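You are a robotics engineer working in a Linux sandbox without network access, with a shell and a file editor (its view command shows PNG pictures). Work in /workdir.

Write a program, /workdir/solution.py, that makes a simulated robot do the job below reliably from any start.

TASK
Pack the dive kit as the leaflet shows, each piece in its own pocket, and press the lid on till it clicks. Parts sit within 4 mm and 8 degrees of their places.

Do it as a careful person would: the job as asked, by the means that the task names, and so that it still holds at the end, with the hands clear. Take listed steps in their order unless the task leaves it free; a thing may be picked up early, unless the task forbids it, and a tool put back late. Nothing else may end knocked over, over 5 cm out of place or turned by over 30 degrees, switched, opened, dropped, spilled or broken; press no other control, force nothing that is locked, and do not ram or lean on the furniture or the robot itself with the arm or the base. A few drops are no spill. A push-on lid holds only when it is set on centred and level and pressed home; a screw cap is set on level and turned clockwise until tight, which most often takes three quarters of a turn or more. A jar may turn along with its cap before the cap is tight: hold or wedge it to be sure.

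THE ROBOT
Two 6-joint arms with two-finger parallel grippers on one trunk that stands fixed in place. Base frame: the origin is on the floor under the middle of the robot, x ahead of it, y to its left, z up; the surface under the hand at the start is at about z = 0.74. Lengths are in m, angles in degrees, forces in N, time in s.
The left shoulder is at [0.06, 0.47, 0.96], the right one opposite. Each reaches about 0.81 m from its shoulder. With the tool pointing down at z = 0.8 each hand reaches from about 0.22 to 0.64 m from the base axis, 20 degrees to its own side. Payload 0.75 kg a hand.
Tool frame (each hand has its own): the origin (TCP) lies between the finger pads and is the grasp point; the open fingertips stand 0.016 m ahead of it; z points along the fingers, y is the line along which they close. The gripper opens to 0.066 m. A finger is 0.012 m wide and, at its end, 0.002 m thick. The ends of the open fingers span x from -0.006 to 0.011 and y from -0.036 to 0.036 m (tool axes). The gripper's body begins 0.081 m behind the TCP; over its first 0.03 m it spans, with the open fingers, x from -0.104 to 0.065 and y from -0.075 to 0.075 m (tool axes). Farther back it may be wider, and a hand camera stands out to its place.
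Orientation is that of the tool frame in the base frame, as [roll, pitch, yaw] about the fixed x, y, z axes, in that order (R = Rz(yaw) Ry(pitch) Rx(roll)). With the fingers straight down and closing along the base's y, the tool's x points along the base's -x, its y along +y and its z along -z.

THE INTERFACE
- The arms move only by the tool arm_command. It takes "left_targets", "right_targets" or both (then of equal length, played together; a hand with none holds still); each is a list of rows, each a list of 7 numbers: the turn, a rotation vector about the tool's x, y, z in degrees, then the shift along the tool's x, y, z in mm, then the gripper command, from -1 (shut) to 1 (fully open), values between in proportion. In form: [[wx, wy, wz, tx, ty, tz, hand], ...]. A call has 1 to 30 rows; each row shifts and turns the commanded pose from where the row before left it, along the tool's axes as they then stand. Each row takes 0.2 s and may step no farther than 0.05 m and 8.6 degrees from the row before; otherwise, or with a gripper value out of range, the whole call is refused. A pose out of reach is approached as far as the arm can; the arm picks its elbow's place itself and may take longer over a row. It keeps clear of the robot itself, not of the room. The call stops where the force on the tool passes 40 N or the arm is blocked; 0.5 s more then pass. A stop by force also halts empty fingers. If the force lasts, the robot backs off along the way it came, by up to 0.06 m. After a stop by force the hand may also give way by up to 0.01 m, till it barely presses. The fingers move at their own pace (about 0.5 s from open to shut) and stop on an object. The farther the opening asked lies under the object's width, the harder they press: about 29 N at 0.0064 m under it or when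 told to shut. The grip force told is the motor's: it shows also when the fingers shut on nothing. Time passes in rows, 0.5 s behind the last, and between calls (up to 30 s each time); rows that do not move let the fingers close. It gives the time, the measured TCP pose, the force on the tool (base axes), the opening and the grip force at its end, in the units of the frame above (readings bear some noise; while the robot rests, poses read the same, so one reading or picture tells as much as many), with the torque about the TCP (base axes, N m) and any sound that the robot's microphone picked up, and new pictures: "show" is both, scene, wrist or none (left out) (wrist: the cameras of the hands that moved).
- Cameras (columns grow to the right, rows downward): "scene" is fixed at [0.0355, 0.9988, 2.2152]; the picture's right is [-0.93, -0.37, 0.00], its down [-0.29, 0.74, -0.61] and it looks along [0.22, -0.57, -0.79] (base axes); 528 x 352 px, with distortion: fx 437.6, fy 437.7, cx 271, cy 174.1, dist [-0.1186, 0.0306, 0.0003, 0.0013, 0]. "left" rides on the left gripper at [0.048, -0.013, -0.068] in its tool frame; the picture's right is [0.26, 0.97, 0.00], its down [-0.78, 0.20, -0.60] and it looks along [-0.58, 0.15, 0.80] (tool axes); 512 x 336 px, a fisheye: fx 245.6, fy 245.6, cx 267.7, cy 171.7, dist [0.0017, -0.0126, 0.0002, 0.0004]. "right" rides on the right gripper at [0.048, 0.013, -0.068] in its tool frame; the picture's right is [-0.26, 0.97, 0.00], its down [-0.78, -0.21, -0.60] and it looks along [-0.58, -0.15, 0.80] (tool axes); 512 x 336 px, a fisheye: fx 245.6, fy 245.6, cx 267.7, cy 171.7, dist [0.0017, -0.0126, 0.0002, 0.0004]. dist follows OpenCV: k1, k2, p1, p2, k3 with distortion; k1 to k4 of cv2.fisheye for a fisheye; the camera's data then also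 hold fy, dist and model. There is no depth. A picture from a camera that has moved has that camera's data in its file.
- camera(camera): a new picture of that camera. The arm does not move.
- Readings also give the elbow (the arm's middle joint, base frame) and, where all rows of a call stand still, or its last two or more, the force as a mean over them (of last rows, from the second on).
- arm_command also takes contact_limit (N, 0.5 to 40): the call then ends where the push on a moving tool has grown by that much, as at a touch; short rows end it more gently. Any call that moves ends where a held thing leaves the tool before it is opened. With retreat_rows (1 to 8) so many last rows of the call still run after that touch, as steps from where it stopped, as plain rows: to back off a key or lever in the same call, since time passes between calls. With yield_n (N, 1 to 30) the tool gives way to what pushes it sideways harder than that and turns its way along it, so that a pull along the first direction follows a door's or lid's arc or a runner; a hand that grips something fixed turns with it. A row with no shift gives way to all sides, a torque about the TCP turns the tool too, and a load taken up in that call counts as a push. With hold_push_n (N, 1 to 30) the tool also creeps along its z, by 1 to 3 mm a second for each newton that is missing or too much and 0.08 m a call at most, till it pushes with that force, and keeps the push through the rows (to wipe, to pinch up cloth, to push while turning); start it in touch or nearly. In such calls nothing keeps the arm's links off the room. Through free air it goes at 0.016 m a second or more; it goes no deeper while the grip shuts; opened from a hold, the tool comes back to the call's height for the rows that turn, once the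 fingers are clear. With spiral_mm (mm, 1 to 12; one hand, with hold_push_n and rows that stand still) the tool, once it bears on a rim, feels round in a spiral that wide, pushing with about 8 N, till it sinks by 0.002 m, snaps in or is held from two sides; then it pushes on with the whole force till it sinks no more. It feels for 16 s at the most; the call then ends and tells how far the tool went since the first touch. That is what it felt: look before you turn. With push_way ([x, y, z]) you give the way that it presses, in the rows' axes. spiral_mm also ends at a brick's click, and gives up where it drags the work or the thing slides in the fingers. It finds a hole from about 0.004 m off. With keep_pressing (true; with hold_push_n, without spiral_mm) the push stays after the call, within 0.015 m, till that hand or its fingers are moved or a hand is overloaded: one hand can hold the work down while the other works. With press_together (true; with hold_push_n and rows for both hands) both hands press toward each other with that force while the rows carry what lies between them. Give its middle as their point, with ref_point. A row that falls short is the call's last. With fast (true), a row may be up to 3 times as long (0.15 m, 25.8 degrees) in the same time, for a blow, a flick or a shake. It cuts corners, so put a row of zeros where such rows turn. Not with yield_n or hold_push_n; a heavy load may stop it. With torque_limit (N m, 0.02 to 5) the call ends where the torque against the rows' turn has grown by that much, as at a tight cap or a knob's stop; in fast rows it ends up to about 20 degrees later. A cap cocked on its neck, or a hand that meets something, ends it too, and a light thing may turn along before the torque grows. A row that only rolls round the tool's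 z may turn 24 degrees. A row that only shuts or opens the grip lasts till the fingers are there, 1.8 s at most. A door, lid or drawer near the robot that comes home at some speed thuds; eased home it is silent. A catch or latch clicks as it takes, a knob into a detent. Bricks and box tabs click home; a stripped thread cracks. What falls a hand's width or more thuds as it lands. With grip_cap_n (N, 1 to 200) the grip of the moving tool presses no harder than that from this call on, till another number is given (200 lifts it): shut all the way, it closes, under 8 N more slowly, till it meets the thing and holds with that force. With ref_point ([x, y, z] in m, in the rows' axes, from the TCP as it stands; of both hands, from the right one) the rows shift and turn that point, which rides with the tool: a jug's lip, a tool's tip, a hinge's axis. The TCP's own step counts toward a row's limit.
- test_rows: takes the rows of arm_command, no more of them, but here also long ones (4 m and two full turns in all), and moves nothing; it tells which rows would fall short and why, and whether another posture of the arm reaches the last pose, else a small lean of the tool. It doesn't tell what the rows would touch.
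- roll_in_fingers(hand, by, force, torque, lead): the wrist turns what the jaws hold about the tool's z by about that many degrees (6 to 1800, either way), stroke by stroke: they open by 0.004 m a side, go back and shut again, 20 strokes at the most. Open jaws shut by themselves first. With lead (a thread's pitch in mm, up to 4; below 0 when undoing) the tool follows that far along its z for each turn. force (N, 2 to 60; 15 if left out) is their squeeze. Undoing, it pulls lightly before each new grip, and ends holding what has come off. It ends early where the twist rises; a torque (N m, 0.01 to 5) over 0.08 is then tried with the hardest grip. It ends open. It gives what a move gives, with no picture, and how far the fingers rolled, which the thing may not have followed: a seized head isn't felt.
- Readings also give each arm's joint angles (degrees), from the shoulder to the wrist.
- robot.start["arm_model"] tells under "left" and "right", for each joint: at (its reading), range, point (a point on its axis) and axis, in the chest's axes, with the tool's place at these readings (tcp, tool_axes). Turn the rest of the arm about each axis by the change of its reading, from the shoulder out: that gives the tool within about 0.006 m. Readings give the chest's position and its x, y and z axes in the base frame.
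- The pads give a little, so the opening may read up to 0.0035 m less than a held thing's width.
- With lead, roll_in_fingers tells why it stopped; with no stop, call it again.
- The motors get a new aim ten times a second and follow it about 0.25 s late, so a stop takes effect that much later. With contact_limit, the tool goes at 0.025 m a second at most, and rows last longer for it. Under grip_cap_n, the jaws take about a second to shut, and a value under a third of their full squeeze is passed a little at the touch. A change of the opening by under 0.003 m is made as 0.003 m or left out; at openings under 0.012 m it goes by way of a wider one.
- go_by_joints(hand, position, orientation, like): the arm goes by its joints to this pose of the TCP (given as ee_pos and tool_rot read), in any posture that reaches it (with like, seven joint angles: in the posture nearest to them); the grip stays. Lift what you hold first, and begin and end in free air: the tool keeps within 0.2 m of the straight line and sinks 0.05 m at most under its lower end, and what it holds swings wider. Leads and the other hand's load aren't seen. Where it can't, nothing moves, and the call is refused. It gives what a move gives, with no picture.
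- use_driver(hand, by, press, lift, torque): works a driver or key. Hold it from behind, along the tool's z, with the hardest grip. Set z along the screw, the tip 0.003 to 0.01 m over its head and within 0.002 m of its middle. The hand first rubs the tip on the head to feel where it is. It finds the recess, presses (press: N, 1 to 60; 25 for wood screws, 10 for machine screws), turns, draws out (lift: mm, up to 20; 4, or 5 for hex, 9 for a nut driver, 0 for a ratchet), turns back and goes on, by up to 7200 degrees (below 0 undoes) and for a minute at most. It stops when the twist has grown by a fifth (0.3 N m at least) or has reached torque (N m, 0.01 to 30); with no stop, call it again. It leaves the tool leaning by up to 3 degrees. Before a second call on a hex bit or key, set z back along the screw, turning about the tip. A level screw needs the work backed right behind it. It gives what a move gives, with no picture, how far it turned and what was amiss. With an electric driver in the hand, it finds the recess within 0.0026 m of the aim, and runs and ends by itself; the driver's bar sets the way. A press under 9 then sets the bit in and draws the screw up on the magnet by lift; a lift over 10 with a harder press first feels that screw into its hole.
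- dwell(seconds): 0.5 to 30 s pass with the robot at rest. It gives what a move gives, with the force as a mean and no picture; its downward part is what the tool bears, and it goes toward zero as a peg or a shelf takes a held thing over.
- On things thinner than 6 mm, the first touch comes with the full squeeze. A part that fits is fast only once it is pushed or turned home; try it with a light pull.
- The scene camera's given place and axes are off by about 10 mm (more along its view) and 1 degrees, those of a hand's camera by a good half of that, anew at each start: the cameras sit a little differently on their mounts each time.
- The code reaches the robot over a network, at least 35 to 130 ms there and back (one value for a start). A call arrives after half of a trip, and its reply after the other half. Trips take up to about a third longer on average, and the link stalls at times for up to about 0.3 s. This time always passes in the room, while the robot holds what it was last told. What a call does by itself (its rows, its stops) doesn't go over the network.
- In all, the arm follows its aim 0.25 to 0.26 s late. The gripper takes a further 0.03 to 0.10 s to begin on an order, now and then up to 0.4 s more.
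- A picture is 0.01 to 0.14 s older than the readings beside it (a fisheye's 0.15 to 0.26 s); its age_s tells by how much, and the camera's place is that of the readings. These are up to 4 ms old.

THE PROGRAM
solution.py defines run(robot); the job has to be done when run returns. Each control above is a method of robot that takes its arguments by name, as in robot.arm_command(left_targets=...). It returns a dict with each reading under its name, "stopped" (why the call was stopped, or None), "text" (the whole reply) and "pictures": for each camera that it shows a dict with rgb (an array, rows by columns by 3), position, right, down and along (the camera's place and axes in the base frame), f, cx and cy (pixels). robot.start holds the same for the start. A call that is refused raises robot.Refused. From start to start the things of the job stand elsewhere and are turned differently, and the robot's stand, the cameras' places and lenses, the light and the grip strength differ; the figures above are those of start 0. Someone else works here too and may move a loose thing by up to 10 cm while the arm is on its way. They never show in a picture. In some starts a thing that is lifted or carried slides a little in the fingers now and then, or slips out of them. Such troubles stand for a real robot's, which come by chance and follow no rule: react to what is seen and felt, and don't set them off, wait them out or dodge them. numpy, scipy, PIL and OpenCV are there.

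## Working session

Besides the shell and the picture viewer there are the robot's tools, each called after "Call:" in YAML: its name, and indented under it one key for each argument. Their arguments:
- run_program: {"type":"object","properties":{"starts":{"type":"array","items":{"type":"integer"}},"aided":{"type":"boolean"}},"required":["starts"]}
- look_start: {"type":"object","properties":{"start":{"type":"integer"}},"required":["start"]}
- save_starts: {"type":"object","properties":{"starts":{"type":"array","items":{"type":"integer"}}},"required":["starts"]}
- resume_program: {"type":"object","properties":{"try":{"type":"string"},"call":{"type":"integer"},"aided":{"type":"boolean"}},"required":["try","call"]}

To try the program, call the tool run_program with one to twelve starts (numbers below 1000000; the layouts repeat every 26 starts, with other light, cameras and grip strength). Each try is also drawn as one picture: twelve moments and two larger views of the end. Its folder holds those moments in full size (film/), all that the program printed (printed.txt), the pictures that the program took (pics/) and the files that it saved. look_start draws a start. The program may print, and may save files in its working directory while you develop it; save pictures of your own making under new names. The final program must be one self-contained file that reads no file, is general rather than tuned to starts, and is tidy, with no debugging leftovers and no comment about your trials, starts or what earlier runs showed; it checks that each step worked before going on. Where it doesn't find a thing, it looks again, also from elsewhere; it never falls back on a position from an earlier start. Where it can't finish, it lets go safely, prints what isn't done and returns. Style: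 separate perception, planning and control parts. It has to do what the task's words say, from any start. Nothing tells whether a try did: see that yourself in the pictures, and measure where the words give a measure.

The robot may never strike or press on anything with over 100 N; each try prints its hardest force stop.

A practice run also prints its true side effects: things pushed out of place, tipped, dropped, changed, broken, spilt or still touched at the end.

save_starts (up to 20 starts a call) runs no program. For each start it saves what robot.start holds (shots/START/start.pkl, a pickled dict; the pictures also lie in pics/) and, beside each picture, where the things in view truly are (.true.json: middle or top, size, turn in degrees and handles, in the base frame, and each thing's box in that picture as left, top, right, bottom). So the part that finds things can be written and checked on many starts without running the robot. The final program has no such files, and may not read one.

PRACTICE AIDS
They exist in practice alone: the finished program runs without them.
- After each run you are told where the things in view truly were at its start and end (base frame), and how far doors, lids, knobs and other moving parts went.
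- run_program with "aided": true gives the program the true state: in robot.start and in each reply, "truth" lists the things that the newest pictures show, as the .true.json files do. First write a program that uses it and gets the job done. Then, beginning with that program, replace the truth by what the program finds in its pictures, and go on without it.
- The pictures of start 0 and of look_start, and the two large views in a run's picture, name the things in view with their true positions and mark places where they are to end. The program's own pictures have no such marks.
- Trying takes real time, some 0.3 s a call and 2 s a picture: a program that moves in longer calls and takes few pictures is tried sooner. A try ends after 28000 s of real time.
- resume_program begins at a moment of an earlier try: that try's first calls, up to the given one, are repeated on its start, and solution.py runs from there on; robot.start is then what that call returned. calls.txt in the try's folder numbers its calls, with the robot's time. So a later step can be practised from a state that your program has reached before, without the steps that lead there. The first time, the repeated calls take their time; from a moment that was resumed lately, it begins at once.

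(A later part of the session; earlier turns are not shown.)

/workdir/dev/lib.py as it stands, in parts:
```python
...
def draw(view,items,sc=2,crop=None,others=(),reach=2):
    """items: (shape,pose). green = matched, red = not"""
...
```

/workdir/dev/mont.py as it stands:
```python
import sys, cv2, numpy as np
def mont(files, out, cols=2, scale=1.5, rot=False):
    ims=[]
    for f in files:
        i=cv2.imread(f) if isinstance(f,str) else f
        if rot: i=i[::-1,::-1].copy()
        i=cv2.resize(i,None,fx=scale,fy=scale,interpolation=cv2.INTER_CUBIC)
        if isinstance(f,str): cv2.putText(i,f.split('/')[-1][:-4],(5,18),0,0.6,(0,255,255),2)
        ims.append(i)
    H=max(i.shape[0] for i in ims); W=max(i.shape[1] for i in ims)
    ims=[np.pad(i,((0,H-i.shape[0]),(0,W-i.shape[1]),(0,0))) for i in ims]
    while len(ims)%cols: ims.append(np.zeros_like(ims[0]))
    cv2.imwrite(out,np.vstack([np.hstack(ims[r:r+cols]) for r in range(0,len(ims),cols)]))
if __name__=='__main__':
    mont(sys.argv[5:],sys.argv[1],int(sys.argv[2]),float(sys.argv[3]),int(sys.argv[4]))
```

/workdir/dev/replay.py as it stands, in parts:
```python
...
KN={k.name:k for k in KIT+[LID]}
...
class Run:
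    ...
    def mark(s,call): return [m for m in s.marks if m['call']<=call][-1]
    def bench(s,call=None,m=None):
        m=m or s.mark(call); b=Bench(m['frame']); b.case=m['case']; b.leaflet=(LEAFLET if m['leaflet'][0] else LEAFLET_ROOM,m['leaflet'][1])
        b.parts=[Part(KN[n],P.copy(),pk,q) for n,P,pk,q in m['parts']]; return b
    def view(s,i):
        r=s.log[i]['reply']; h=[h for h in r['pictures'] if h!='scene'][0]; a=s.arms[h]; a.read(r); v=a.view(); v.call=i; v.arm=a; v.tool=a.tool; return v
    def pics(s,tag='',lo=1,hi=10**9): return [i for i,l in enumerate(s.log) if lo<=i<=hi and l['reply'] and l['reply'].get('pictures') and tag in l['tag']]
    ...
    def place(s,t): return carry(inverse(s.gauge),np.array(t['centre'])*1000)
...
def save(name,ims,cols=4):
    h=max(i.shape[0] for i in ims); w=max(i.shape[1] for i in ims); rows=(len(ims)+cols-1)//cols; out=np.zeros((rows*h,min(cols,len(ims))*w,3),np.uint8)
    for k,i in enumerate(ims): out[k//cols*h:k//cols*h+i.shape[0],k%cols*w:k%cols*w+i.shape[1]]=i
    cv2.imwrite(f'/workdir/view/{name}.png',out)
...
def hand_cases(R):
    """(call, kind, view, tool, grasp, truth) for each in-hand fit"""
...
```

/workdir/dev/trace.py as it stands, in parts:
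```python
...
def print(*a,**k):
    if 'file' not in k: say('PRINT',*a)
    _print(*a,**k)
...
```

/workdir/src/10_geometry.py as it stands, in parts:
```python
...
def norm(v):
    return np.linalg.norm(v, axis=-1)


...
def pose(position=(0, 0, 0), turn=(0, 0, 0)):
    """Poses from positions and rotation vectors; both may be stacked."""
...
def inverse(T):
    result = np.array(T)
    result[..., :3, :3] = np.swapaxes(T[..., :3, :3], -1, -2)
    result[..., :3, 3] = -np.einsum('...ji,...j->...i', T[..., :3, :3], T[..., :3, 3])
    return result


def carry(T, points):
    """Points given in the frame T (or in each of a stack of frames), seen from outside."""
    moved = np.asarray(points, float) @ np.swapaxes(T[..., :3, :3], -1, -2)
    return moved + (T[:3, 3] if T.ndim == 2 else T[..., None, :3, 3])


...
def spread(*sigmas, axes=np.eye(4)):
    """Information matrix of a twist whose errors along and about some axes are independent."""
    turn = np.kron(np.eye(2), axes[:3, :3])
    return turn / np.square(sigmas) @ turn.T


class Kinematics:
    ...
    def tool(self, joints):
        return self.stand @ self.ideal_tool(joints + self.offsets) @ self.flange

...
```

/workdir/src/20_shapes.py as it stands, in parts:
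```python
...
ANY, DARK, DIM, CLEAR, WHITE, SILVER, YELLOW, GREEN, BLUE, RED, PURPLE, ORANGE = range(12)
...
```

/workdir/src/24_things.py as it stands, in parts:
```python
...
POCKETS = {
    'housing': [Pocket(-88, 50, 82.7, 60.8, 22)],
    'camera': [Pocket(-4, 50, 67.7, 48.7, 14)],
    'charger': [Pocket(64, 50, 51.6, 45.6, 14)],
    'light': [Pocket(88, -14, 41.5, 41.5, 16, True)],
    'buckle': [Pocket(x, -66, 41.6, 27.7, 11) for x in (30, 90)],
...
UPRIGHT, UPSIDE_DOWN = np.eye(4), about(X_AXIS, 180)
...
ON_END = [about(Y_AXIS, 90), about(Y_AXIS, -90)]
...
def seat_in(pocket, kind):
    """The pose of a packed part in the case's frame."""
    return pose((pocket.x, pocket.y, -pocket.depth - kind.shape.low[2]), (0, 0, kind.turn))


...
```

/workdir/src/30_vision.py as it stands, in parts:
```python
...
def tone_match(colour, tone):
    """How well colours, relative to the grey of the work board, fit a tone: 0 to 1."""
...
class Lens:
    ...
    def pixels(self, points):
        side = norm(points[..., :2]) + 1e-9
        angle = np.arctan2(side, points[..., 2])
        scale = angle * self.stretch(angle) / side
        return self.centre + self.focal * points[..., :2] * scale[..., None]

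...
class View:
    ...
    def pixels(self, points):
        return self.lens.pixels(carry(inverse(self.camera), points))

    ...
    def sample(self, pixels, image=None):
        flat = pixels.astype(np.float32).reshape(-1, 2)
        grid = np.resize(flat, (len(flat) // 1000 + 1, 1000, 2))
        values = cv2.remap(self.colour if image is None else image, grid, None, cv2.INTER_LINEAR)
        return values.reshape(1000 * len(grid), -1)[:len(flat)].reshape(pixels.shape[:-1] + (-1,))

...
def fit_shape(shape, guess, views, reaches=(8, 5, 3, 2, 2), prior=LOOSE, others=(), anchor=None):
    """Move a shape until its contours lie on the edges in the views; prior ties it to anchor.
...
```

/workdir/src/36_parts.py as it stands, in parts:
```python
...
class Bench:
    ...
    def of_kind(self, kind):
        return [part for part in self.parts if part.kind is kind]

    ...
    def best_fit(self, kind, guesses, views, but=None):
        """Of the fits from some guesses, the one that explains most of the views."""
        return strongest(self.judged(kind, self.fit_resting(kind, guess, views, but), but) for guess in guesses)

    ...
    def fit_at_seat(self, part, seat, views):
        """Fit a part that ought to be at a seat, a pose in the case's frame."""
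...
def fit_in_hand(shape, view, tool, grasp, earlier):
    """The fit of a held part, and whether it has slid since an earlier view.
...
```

```bash
cd /workdir; grep -n -E "found battery" runs/024_start13/trace.txt; awk '/== battery/{f=1} /== screw/{f=0} f' runs/024_start13/trace.txt | cut -c1-150; sed -n '/^ 509/,/^ 530/p' runs/024_start13/trace.txt | cut -c1-150; sed -n 165,185p src/20_shapes.py
```

```text
19:  45    found battery 0.93 [421 -29 -23] err[ 1.  -0.7  0.3] yaw-0.0 tilt0/0
20:  45    found battery 0.86 [339 -62 -23] err[ 0.2 -0.4 -0.2] yaw0.0 tilt0/0
21:  45    found battery 0.73 [522 107 -31] err[ 0.4 -0.1  0.7] yaw0.0 tilt0/90 <<<
 409 == battery
 411   seen True 0.95 0s [340 -62 -23] err[ 0.3 -0.6  0. ] yaw0.3 tilt0/0
 411   pick right w11 tilt25 margin24 tip [0.  0.  6.5] 
 414   confirm True err[ 0.9 -0.5 -0.1] yaw0.1 tilt0/0
 421     hand q0.50 shown0.60  w-1.1 [ 0.1 -0.3 -0.  -0.7  0.  -0.4] err[ 1.3 -0.3  0.3] yaw0.5 tilt0/0
 421   to [-22 -14   1] tilt0/25
 423     hand q0.75 shown0.50  w-1.1 [ 0.2 -0.2 -0.2 -0.4  0.1 -0.2] err[-0.3 -0.8 -0.8] yaw-0.2 tilt1/1
 437     lower left 0.9 [ 0.3  0.5 -0.9  0.2 -0.3  0.1]
 437     insert True (0, 0, 0)
 440   seat battery 1 q0.91 shown1.00 off [0.  0.3 0.8] err[0.  0.3 0.8] yaw-0.3 tilt0/0
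 440   done cpu 14s clock 926 real 841
 440 == battery
 442   seen True 0.90 0s [421 -30 -22] err[ 0.3 -0.8  0.8] yaw-0.5 tilt0/0
 442   pick right w11 tilt15 margin42 tip [-0.   0.   6.5] 
 444   confirm True err[ 0.7 -0.8  1. ] yaw-0.5 tilt1/0
 452     hand q0.65 shown0.52  w-1.1 [ 0.3 -0.1  0.   0.1  0.5 -0. ] err[ 0.9 -1.1  0.8] yaw-0.2 tilt1/1
 452   to [  6 -14  -2] tilt0/15
 456     hand q0.81 shown0.55  w-1.1 [ 0.4 -0.1 -0.2 -0.2  0.4 -0.2] err[-0.2 -0.4  0.8] yaw-0.1 tilt0/1
 472     lower left 0.7 [-0.7 -0.6 -0.7 -0.2  0.1 -0.2]
 472     insert True (0, 0, 0)
 475   seat battery 1 q0.91 shown0.89 off [0.2 0.1 1.2] err[0.2 0.1 1.2] yaw-0.1 tilt1/0
 475   done cpu 13s clock 998 real 904
 475 == battery
 477   seen True 0.76 1s [523 107 -32] err[ 0.2 -0.9  0.5] yaw0.0 tilt90/90
 477   pick right w11 tilt50 margin16 tip [-0.  -0.   6.5] 
 480   confirm True err[ 0.5 -1.9  0.9] yaw0.0 tilt90/90
 487     hand q0.59 shown0.61  w-1.1 [-0.1 -0.1 -0.3 -0.1  0.4 -0.1] err[ 0.1 -1.1  1.1] yaw0.0 tilt90/90
 487   to [ 34 -14   1] tilt0/40
 490     hand q0.62 shown0.67  w-1.1 [ 0.1 -0.2 -0.3 -0.2 -0.5  0.1] err[-0.1 -0.8  0.8] yaw0.0 tilt1/179 <<<
 506     lower left -0.8 [ 0.9  0.1  0.8  0.3 -0.4 -0.2]
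 506     insert True (0, 0, 0)
 509   seat battery 1 q0.91 shown0.89 off [-0.8 -0.6  1.3] err[ 0.2 -0.5  1.3] yaw0.0 tilt2/180 <<<
 509   done cpu 14s clock 1068 real 968
 509   seat battery 1 q0.91 shown0.89 off [-0.8 -0.6  1.3] err[ 0.2 -0.5  1.3] yaw0.0 tilt2/180 <<<
 509   done cpu 14s clock 1068 real 968
 509 == screw
 511   seen True 0.96 0s [ 249 -144  -27] err[-0.1 -0.5  0.3] yaw0.0 tilt90/90
 511   pick right w25 tilt38 margin17 tip [-0. -0. 18.] 
 514   confirm True err[ 0.8 -0.1  0.2] yaw0.0 tilt90/90
 520 PRINT Setback: a pose was out of reach
 522 recovered; holding False
 524   seen True 0.91 0s [ 249 -144  -27] err[ 0.3 -0.6 -0. ] yaw0.0 tilt90/90
 524   pick right w25 tilt38 margin18 tip [ 0. -0. 18.] 
 526   confirm True err[ 0.4  0.1 -0.2] yaw0.0 tilt90/90
 537     hand q0.86 shown0.87  w-1.1 [ 0.1 -0.2  0.3  0.1 -0.1 -0.1] err[-0.   0.3 -0.2] yaw0.0 tilt90/90
 537   to [118  68  -5] tilt0/65
 540     hand q0.75 shown0.87  w-1.1 [-0.  -0.2  0.2  0.  -0.1  0.1] err[ 0.2 -0.2  1.6] yaw0.0 tilt0/1
 551     lower left 1.1 [-1.5 -0.9 -1.1 -0.2  0.4  0.2]
 555     insert True (0, 0, 0)
 558   seat screw 1 q0.72 shown0.41 off [-0.4 -0.3  0.9] err[-0.4 -0.3  0.9] yaw0.0 tilt0/0
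 558   done cpu 5s clock 1151 real 1033
 558 == screw
 560   seen True 0.88 0s [ 420 -121  -27] err[ 0.4 -1.5  0.1] yaw0.0 tilt90/90
 560   pick right w25 tilt25 margin33 tip [-0.   0.  16.1] 
 563   confirm True err[ 1.  -1.6  0.1] yaw0.0 tilt90/90
 570     hand q0.85 shown0.87  w-1.1 [-0.3 -0.2  0.4  0.1 -0.4 -0.1] err[ 1.2 -2.1 -0. ] yaw0.0 tilt90/90
 570   to [118  30  -5] tilt0/65
 573     hand q0.67 shown0.87  w-1.1 [-0.2 -0.2  0.3  0.1 -0.5 -0.2] err[-0.2  0.5  1.5] yaw0.0 tilt1/0
 587     lower left 0.8 [-1.5 -0.8 -0.8 -0.8  0.5  0.2]
 590     insert True (0, 0, 0)
 593   seat screw 1 q0.71 shown0.41 off [ 1.4 -0.1  0.8] err[ 0.4 -0.1 -0.2] yaw0.0 tilt2/5
 596   seat screw 3 q0.66 shown0.60 off [ 1.2 -0.5  1.3] err[ 0.2 -0.5  0.3] yaw0.0 tilt2/5
 596   doubt -> True 0s err[ 0.2 -0.5  0.3] yaw0.0 tilt2/5
 596   done cpu 4s clock 1227 real 1089
 596 == check
 600   seat housing 3 q0.87 shown0.61 off [ 0.3 -0.   0.2] err[-0.8  0.2  0.4] yaw0.4 tilt1/0
 600   seat camera 3 q0.78 shown0.74 off [0.5 0.7 0.5] err[ 0.5 -0.1  1.2] yaw-0.8 tilt3/0
 600   seat charger 3 q0.95 shown0.74 off [ 0.6 -0.   0.2] err[-0.3  0.2  0.3] yaw-0.1 tilt0/0
 600   seat light 2 q0.65 shown0.72 off [-0.1  0.3  0.1] err[0.1 0.4 0.2] yaw0.0 tilt0/0
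 603   seat light 3 q0.87 shown0.74 off [0.1 0.  0.3] err[0.2 0.2 0.3] yaw0.0 tilt0/0
 603   doubt -> True 0s err[0.2 0.2 0.3] yaw0.0 tilt0/0
 603   seat buckle 3 q0.89 shown0.39 off [ 0.5  1.  -0. ] err[-0.4  0.1  0.1] yaw0.2 tilt0/0
 603   seat buckle 2 q0.91 shown0.35 off [-0.  -0.3  0.1] err[ 0.1 -0.2  0.2] yaw0.3 tilt1/0
 603   seat float 3 q0.86 shown0.57 off [-1.  -0.1  0.2] err[-0.   0.9  0.5] yaw0.1 tilt0/0
 603   seat red filter 2 q0.91 shown0.43 off [ 0.4  0.1 -0.8] err[-0.8  0.2 -0.5] yaw0.3 tilt0/0
 603   seat purple filter 3 q0.91 shown0.46 off [-0.6  0.  -0.2] err[-0.7  0.2  0.1] yaw0.3 tilt0/0
 603   seat orange filter 3 q0.94 shown0.47 off [0.5 0.1 0.2] err[-0.5  0.3  0.4] yaw0.4 tilt0/0
 603   seat battery 3 q0.95 shown0.84 off [-0.   0.5  0.1] err[0.  0.6 0.3] yaw-0.2 tilt1/0
 603   seat battery 3 q0.97 shown0.67 off [ 0.1  0.5 -0. ] err[0.2 0.6 0.1] yaw0.1 tilt1/0
 603   seat battery 3 q0.88 shown0.69 off [-0.5 -0.3  0.1] err[-0.4 -0.1  0.2] yaw0.0 tilt1/180 <<<
 603   seat screw 3 q0.82 shown0.43 off [-0.3 -0.2  0.7] err[-0.1  0.1  0.7] yaw0.0 tilt0/0
 603   lean [-0.4 -0.2  0. ] err[-0.1  0.1  0.7] yaw0.0 tilt0/0
 603   seat screw 3 q0.68 shown0.49 off [ 1.3 -0.3  0.8] err[ 0.6 -0.1 -0.2] yaw0.0 tilt1/5
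 606   seat screw 3 q0.64 shown0.69 off [ 1.4 -0.5  1.1] err[ 0.7 -0.3  0.1] yaw0.0 tilt2/5
 606   doubt -> True 0s err[ 0.7 -0.3  0.1] yaw0.0 tilt2/5
 606   lean [ 1.9 -0.8  0. ] err[ 0.7 -0.3  0.1] yaw0.0 tilt2/5
 606   STEADY right tilt30
 621   seat screw 3 q0.70 shown0.62 off [-0.2 -0.2  0.8] err[ 0.  -0.   0.9] yaw0.0 tilt1/0
 621   doubt -> True 0s err[ 0.  -0.   0.9] yaw0.0 tilt1/0
 621   lean [-0.4 -0.3  0. ] err[ 0.  -0.   0.9] yaw0.0 tilt1/0
 621 == lid
 624   seen True 0.95 0s [-278  -10   -9] err[0.4 0.2 0.1] yaw0.0 tilt0/0
 624   pick left w16 tilt30 margin13 tip [-0.   0.  25.5] 
 627   confirm True err[0.3 0.2 0.2] yaw-0.1 tilt0/0
 636     hand q0.94 shown0.43  w0.0 [ 0.1  0.1 -0.3  0.   0.  -0.1] err[0.4 0.5 0.3] yaw-0.3 tilt0/0
 636   to [ 0  0 25] tilt0/30
 638     hand q0.94 shown0.43  w0.0 [ 0.1  0.  -0.3 -0.  -0.  -0. ] err[0.1 0.6 0.3] yaw0.1 tilt0/0
 653     lower left 4.5 [-1.5  1.1 -4.5  0.5  0.2  0. ]
 667     lower left 1.5 [-0.7  0.  -1.5 -0.   0.1 -0. ]
 667     insert True (0, 0, 0)
 675     lower left 1.1 [-1.2  0.2 -1.1  0.3 -0.1 -0.4]
 680 HEARD heard: snap
 681     press True
 681   done cpu 4s clock 1384 real 1223
 682 PRINT The kit is packed and the lid has clicked home.
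        normals = np.unique(edges.left[edges.inward.any(1)], axis=0)
        return (np.stack([edges.left, edges.right]) @ normals.T > 0.99).any(-1)

    def blocks(self, eye, points, margin):
        return np.any([solid.blocks(eye, points, margin)
                       for solid in self.solids if solid.tone != CLEAR], 0)

    def distance(self, points):
        return np.min([solid.distance(points) for solid in self.solids], 0)

    def bottom(self, placed):
        """Height of the lowest point at a pose or a stack of poses."""
        return np.min([carry(placed, solid.corners)[..., 2].min(-1) - solid.radius
                       for solid in self.solids], 0)

    def contour(self, eye, up=Z_AXIS):
        """What shows from eye. Faces of white bodies that do not look up lie in shade."""
        edges = self.edges
        sight, faces = unit(eye - edges.point), np.stack([edges.left, edges.right])
        facing = dot(faces, sight)
        shaded = (faces @ up < 0.5) & (facing > 0) & (self.solids[0].tone == WHITE)
```

```bash
cd /workdir/dev; cat > w6.py <<'EOF'
from replay import *
R=Run('024_start13'); ims=[]
k=KN['battery']
for i in (476,477,479,486,487,489,509,410,411,420,422,440):
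    if i not in R.pics(): print('no',i); continue
    v=R.view(i); T=[t for t in R.log[i]['reply']['truth'] if 'battery' in t['name']]
    t=min(T,key=lambda t:norm(v.pixels(R.place(t))-(256,120))); c=v.pixels(R.place(t))
    rgb=R.log[i]['reply']['pictures'][v.arm.side]['rgb']
    crop=cv2.getRectSubPix(np.ascontiguousarray(rgb[...,::-1]),(130,130),(float(c[0]),float(c[1])))
    im=cv2.resize(crop,None,fx=3,fy=3,interpolation=cv2.INTER_CUBIC); cv2.putText(im,'%d t%d'%(i,t['tilt']),(5,20),0,.7,(0,0,255),2); ims.append(im)
save('w6',ims,4)
b=R.bench(475); part=[p for p in b.of_kind(k) if not p.packed][0]; views=[R.view(476),R.view(477)]
b2=R.bench(477); P=[p for p in b2.of_kind(k) if not p.packed][0].pose
for name,F in (('same',np.eye(4)),('end+',ON_END[0]),('end-',ON_END[1]),('upside',UPSIDE_DOWN)):
    f=b.best_fit(k,[P@F],views,part); print(name,'%.2f'%f.quality,'%.0f %.1f'%(f.support,f.evidence),f.pose[:3,3],f.pose[:3,2])
EOF
python w6.py
```

```text
same 0.76 73 33.7 [ 576.74 -535.25  756.47] [-0.09  1.   -0.  ]
end+ 0.62 70 22.0 [ 576.83 -534.62  757.04] [-0. -0. -1.]
end- 0.70 70 27.8 [ 576.83 -534.61  757.14] [0. 0. 1.]
upside 0.76 73 33.7 [ 576.75 -535.35  756.47] [ 0.09 -1.    0.  ]
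```

View /workdir/view/w6.png

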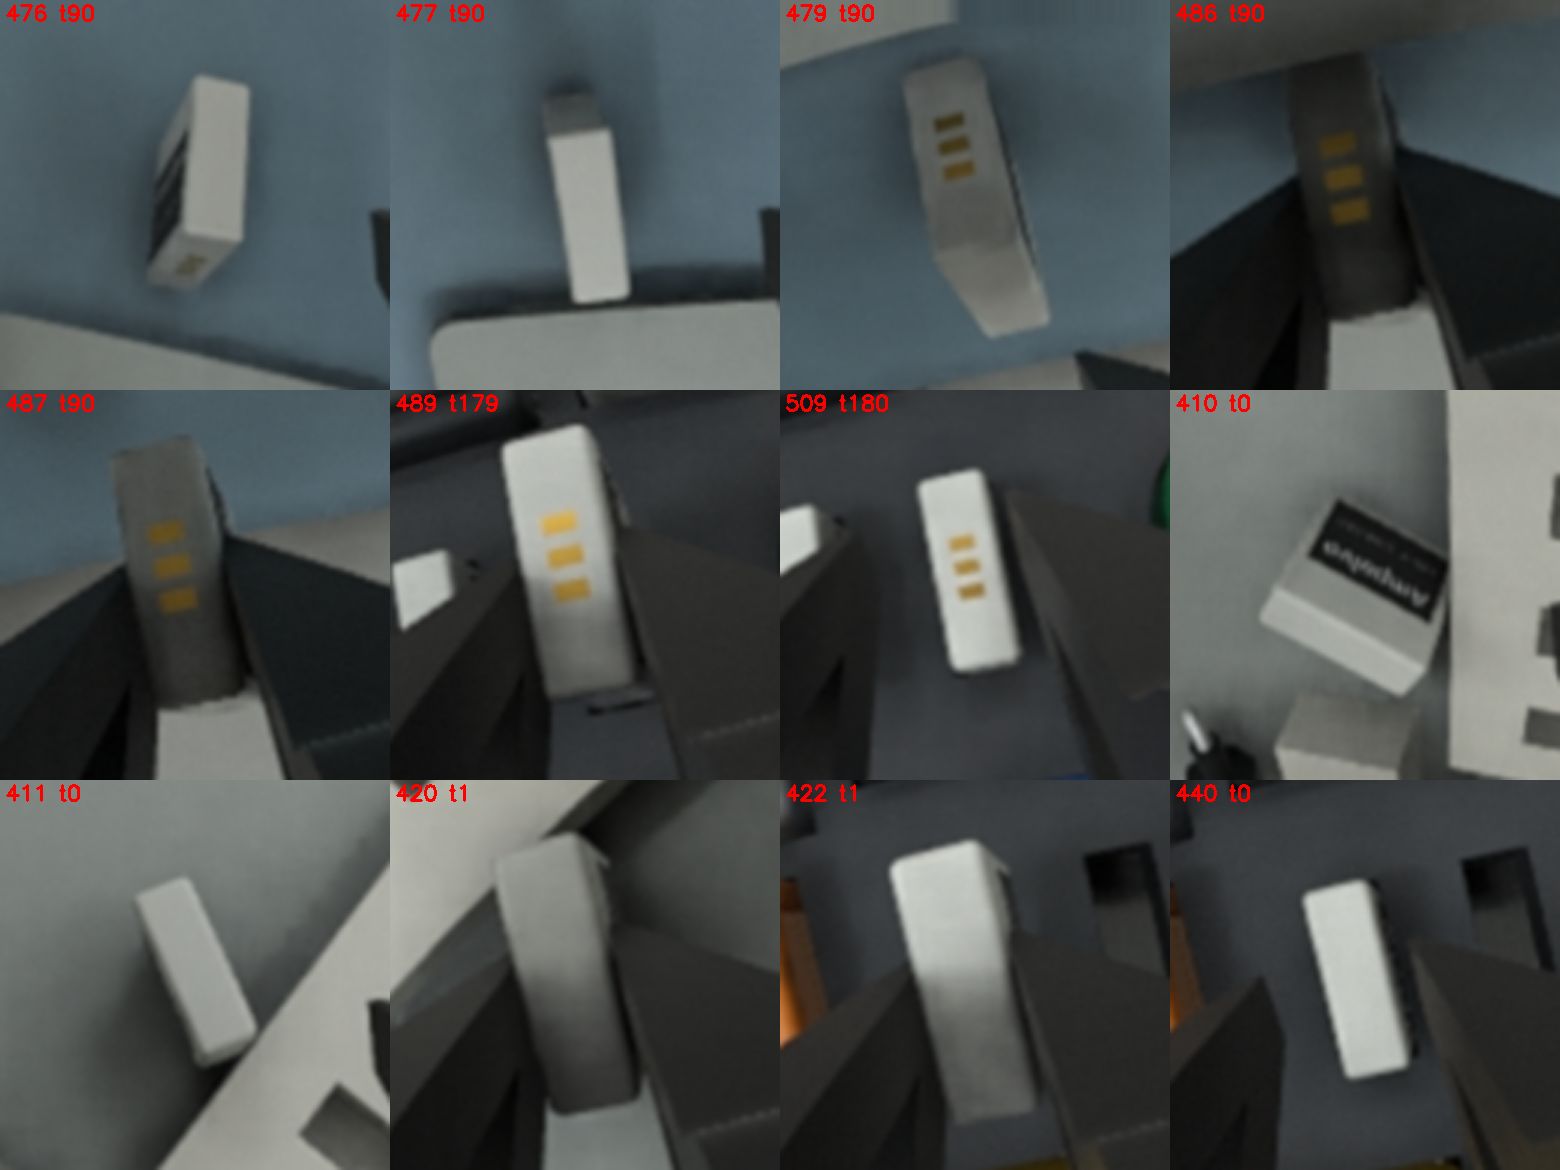

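```bash
cd /workdir/dev; sed -n 180,192p ../src/20_shapes.py; cat > w7.py <<'EOF'
from replay import *
from lib import bgr
R=Run('024_start13'); k=KN['battery']; ims=[]
for i,call in ((509,509),(489,490)):
    v=R.view(i); b=R.bench(call)
    if i==509:
        part=b.parts[R.mark(call)['hold'][0]]; P=b.fit_at_seat(part,seat_in(POCKETS['battery'][2],k),[v]).pose
    else:
        h=[h for h in hand_cases(R) if h[0]==490][0]; P=fit_shape(k.shape,h[3]@inverse(h[4]),[v],(5,4,3,2,2),spread(0.8,0.5,0.6,1,1.2,1,axes=h[3])).pose
    xs,ys=np.meshgrid(np.arange(-20,20,0.05),np.arange(-8,8,0.05)); G=np.dstack([xs,ys,0*xs+16.9])
    c=v.sample(v.pixels(carry(P,G.reshape(-1,3))).reshape(*xs.shape,2)); im=np.clip(c[...,::-1]*130,0,255).astype(np.uint8).copy()
    sat=(c.max(-1)-c.min(-1))/(c.max(-1)+.08); m=(sat>0.5*sat[100:220,200:600].max())&(np.abs(ys)<4.5)&(np.abs(xs)<13)
    n,lab,st,ce=cv2.connectedComponentsWithStats(m.astype(np.uint8))
    for j in range(1,n):
        col=c[lab==j].mean(0); r,g,bl=col; print(i,'centre',ce[j]*.05-(20,8),'size',st[j,2:4]*.05,'colour',col,'hue %.0f'%np.degrees(np.arctan2(np.sqrt(3)*(g-bl),2*r-g-bl)),tone_match(col[None],YELLOW))
    ims.append(im)
# filters and float, seen close
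for run,name in (('024_start13','red filter'),('024_start12','orange filter'),('024_start11','float'),('024_start10','float')):
    Q=Run(run); call=[m['call'] for m in Q.marks if m['label']=='fit '+name][0]
    for i in Q.pics(lo=call+1)[:2]:
        v=Q.view(i); t=[t for t in Q.log[i]['reply']['truth'] if name in t['name']][0]; c=v.pixels(Q.place(t))
        crop=cv2.getRectSubPix(np.ascontiguousarray(Q.log[i]['reply']['pictures'][v.arm.side]['rgb'][...,::-1]),(200,160),(float(c[0]),float(c[1]))); ims.append(cv2.resize(crop,None,fx=2,fy=2,interpolation=cv2.INTER_CUBIC))
ims=ims[:2]+[np.hstack(ims[j:j+2]) for j in range(2,10,2)]
save('w7',ims,2)
EOF
python w7.py
```

```text
    def contour(self, eye, up=Z_AXIS):
        """What shows from eye. Faces of white bodies that do not look up lie in shade."""
        edges = self.edges
        sight, faces = unit(eye - edges.point), np.stack([edges.left, edges.right])
        facing = dot(faces, sight)
        shaded = (faces @ up < 0.5) & (facing > 0) & (self.solids[0].tone == WHITE)
        murky = (shaded & self.patched).any(0)
        paint = edges.inward.any(1)
        outline = ~paint & (facing[0] * facing[1] <= 0)
        brim = ~outline & edges.crisp & (shaded[0] != shaded[1])
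        front = (facing.min(0) > 0.15 + 0.2 * murky) & (paint | edges.crisp)
        middle = unit(edges.left + edges.right)
        away = np.select([paint[:, None], brim[:, None]], [-edges.inward, (faces * shaded[..., None]).sum(0)], middle)Traceback (most recent call last):
  File "/workdir/dev/w7.py", line 7, in <module>
    part=b.parts[R.mark(call)['hold'][0]]; P=b.fit_at_seat(part,seat_in(POCKETS['battery'][2],k),[v]).pose
                 ~~~~~~~~~~~~~~~~~~~~^^^
TypeError: 'NoneType' object is not subscriptable
```

View /workdir/view/w7.png

```text
The path /workdir/view/w7.png does not exist. Please provide a valid path.
```

```bash
cd /workdir/dev; sed -i "s/part=b.parts\[R.mark(call)\['hold'\]\[0\]\];/b=R.bench(490); part=b.parts[R.mark(490)['hold'][0]];/" w7.py; python w7.py
```

```text
509 centre [-4.2  -0.38] size [2.15 3.7 ] colour [1.24 1.03 0.67] hue 39 [0.89]
509 centre [-0.27 -0.33] size [2.1 3.7] colour [1.15 0.95 0.62] hue 39 [0.92]
509 centre [ 3.7  -0.32] size [2.   3.75] colour [1.06 0.87 0.56] hue 38 [0.93]
489 centre [-0.09  0.06] size [2.25 4.05] colour [1.34 1.09 0.63] hue 40 [1.]
489 centre [3.96 0.02] size [2.35 4.05] colour [1.52 1.25 0.72] hue 40 [1.]
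489 centre [-4.15  0.12] size [2.25 4.  ] colour [1.11 0.9  0.51] hue 40 [1.]
```

View /workdir/view/w7.png

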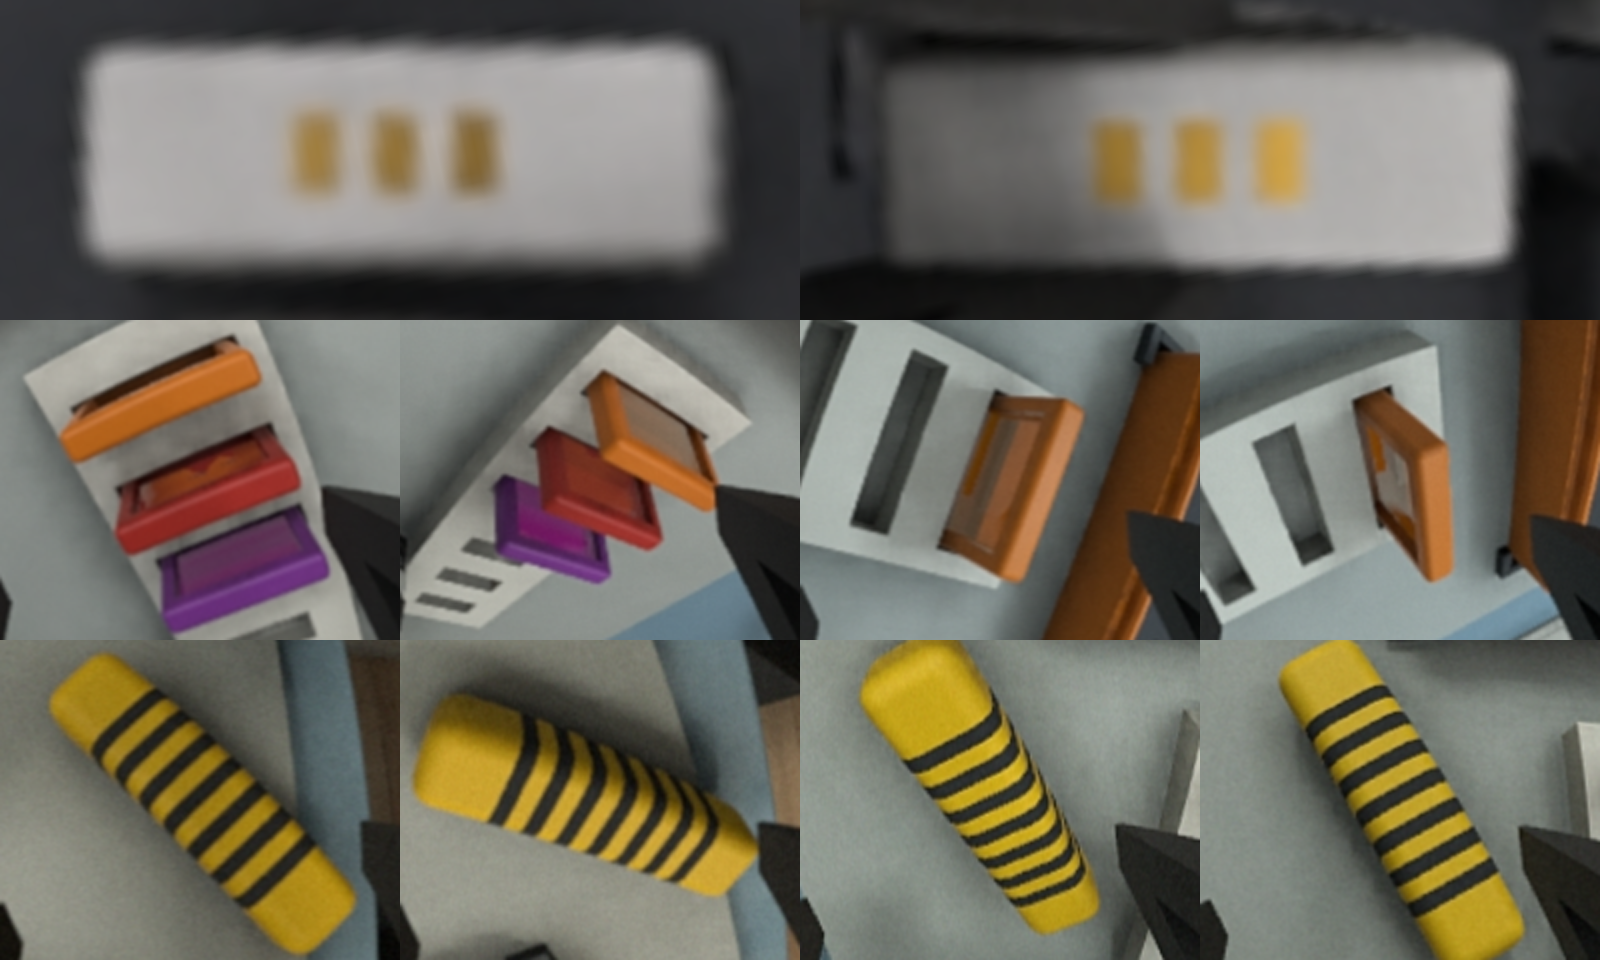

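```bash
cd /workdir/dev; for x in "11 527 556" "13 307 335" "14 485 515"; do set -- $x; awk -v a=$2 -v b=$3 '$1>=a && $1<=b' ../runs/024_start$1/trace.txt | cut -c1-140; echo; done; awk '$1>=335 && $1<=400' ../runs/024_start9/trace.txt | cut -c1-140
cat > w8.py <<'EOF'
from replay import *
from lib import draw
ims=[]
for run,call in eval(sys.argv[1]):
    R=Run(run); h=[h for h in hand_cases(R) if h[0]==call][0]; _,k,v,tool,grasp,t=h
    ref=R.view(max(i for i in R.pics('pick',hi=call) if R.log[i]['kw'].get(v.arm.side+'_targets',[[0]*7])[-1][:6]==[0]*6 or norm(np.array(R.log[i]['kw'][v.arm.side+'_targets'])[:,:6]).max()<1e-6))
    f,s=fit_in_hand(k.shape,v,tool,grasp,ref); bel=tool@inverse(grasp)
    st=fit_shape(k.shape,bel,[v],(5,4,3,2,2),spread(0.8,0.5,0.6,1,1.2,1,axes=tool))
    print(run,call,k.name,'ref',ref.call,s,'q%.2f'%f.quality,'steady %.2f'%st.quality,'bel err',bel[:3,3]-R.place(t),'fit err',f.pose[:3,3]-R.place(t))
    ims+=[draw(ref,[(k.shape,ref.tool@inverse(grasp))],2,230),draw(v,[(k.shape,st.pose)],2,230),draw(v,[(k.shape,f.pose)],2,230)]
save('w8',ims,3)
EOF
python w8.py "[('024_start11',537),('024_start14',495),('024_start13',317),('024_start9',371)]"
```

```text
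 528   confirm True err[0.2 0.2 0.3] yaw0.2 tilt0/0
 537     hand q0.74 shown0.70 SLID w-0.9 [ 3.7  0.  -4.2 -0.2  3.9  0.8] err[-0.9 -0.5  5.8] yaw-0.6 tilt4/0 <<<
 537   to [  6 -14   4] tilt0/31
 540     hand q0.48 shown0.73  w-0.9 [ 0.2  0.   0.2  0.2 -0.8 -0.4] err[-0.2  0.1  5.8] yaw-0.6 tilt1/4 <<<
 550     lower left -0.2 [ 0.2 -0.2  0.2  0.4  0.3  0.1]
 550     insert True (0, 0, 0)
 553   seat battery 1 q0.91 shown1.00 off [-0.3 -0.5  0.8] err[0.7 0.5 0.8] yaw0.1 tilt1/0
 553   done cpu 11s clock 1163 real 1030
 553 == battery
 555   seen True 0.88 0s [375 -10 -19] err[ 0.5 -0.3  0.1] yaw0.4 tilt0/0
 555   pick right w11 tilt25 margin14 tip [-0.  -0.   6.5] 

 308   seen True 0.91 0s [270  -9 -14] err[ 0.8 -0.4  0.4] yaw-0.4 tilt0/0
 308   pick right w52 tilt35 margin40 tip [-0.  0. 14.] 
 310   confirm True err[ 0.8 -0.5  0.5] yaw-0.4 tilt0/0
 317     hand q0.94 shown0.90 SLID w-1.0 [ 3.   0.   3.8  0.  12.3 -0.1] err[ 0.6  3.6 -0.5] yaw-0.1 tilt13/0 <<<
 317   to [ -70 -146  -18] tilt0/22
 321     hand q0.91 shown0.90  w-1.0 [ 0.2  0.   0.2  0.1 -0.8 -0.2] err[ 2.8  2.8 -2.8] yaw-0.3 tilt1/12 <<<
 326     lower left 0.6 [ 0.4 -0.6 -0.6  0.1 -0.2 -0. ]
 331   seen True 0.80 1s [ -83 -134  -35] err[-0.3 -0.4  0. ] yaw0.0 tilt90/90
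 331   pick right w52 tilt10 margin15 tip [  0.   0. -14.] 
 333   confirm True err[-0.5 -0.4 -0.7] yaw0.0 tilt91/90

 485   seen True 0.95 0s [345  -9 -19] err[ 0.5 -0.2  0.1] yaw0.0 tilt0/0
 485   pick right w32 tilt35 margin21 tip [ 0.  -0.   9.5] 
 487   confirm True err[0.6 0.4 0.3] yaw0.3 tilt0/0
 495     hand q0.73 shown0.70 SLID w-0.9 [ 4.7 -0.  -6.4 -0.2  4.6  0.4] err[-0.4 -0.3  8.4] yaw-0.0 tilt5/0 <<<
 495   to [  6 -14   7] tilt0/31
 498     hand q0.79 shown0.70  w-0.9 [ 0.1 -0.  -0.2  0.  -0.2 -0.1] err[0.1 0.1 8.4] yaw0.1 tilt1/5 <<<

 336   confirm True err[ 0.2 -0.2  0. ] yaw0.0 tilt0/0
 343     hand q0.55 shown0.51  w-1.2 [ 0.4 -0.1  0.1 -0.2  0.  -0.1] err[ 0.  -0.2 -0.2] yaw-0.3 tilt0/0
 343   to [  30 -146  -18] tilt0/10
 346     hand q0.89 shown0.51  w-1.2 [ 0.5 -0.2 -0.   0.2  0.1 -0. ] err[0.5 0.  0.4] yaw0.1 tilt0/0
 352     lower left -0.1 [-0.4 -1.3  0.1 -0.1  0.4  0.1]
 357   seen True 0.96 0s [  29 -146  -18] err[ 0.6 -0.6  0.1] yaw-0.2 tilt0/0
 357   pick left w10 tilt10 margin18 tip [ 0.  0. 11.] 
 360   confirm True err[-0.1 -0.1  0.1] yaw-0.3 tilt0/0
 368     hand q0.85 shown0.50  w-1.2 [ 0.3  0.2 -0.  -0.1  0.3  0.1] err[-0.3 -0.4  0.5] yaw-0.4 tilt0/0
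 368   to [-115  -14   -6] tilt0/10
 371     hand q0.86 shown0.51  w-1.2 [ 0.7 -0.7  0.3  0.1 -0.2 -0.3] err[0.2 0.8 4.1] yaw0.2 tilt0/1 <<<
 382     lower left 4.1 [-1.2  0.3 -4.1  0.2  0.2 -0.2]
 382     insert False (0, 0, 0)
 382   to [-115  -14   -6] tilt0/10
 384     hand q0.84 shown0.51  w-1.2 [ 0.8 -0.7  0.3  0.1 -0.2 -0.3] err[0.4 1.1 4. ] yaw0.0 tilt0/1 <<<
 397     lower left 4.1 [-1.3  0.1 -4.1  0.1  0.2 -0. ]
 397     insert True (0, 0, 0)
 400   seat red filter 1 q0.88 shown0.48 off [ 0.6 -0.4  0.2] err[-0.4  0.6  0.2] yaw-0.3 tilt1/0
 400   done cpu 10s clock 884 real 782
 400 == purple filter
024_start11 537 battery ref 536 True q0.74 steady 0.45 bel err [-0.88  0.05  0.22] fit err [-0.89 -0.54  5.83]
024_start14 495 battery ref 494 True q0.73 steady 0.48 bel err [-0.38 -0.16  0.47] fit err [-0.36 -0.25  8.42]
024_start13 317 purple filter ref 316 True q0.94 steady 0.73 bel err [ 0.62 -1.    0.81] fit err [ 0.59  3.64 -0.52]
024_start9 371 red filter ref 368 False q0.86 steady 0.86 bel err [-0.55  0.02  4.23] fit err [0.22 0.76 4.11]
```

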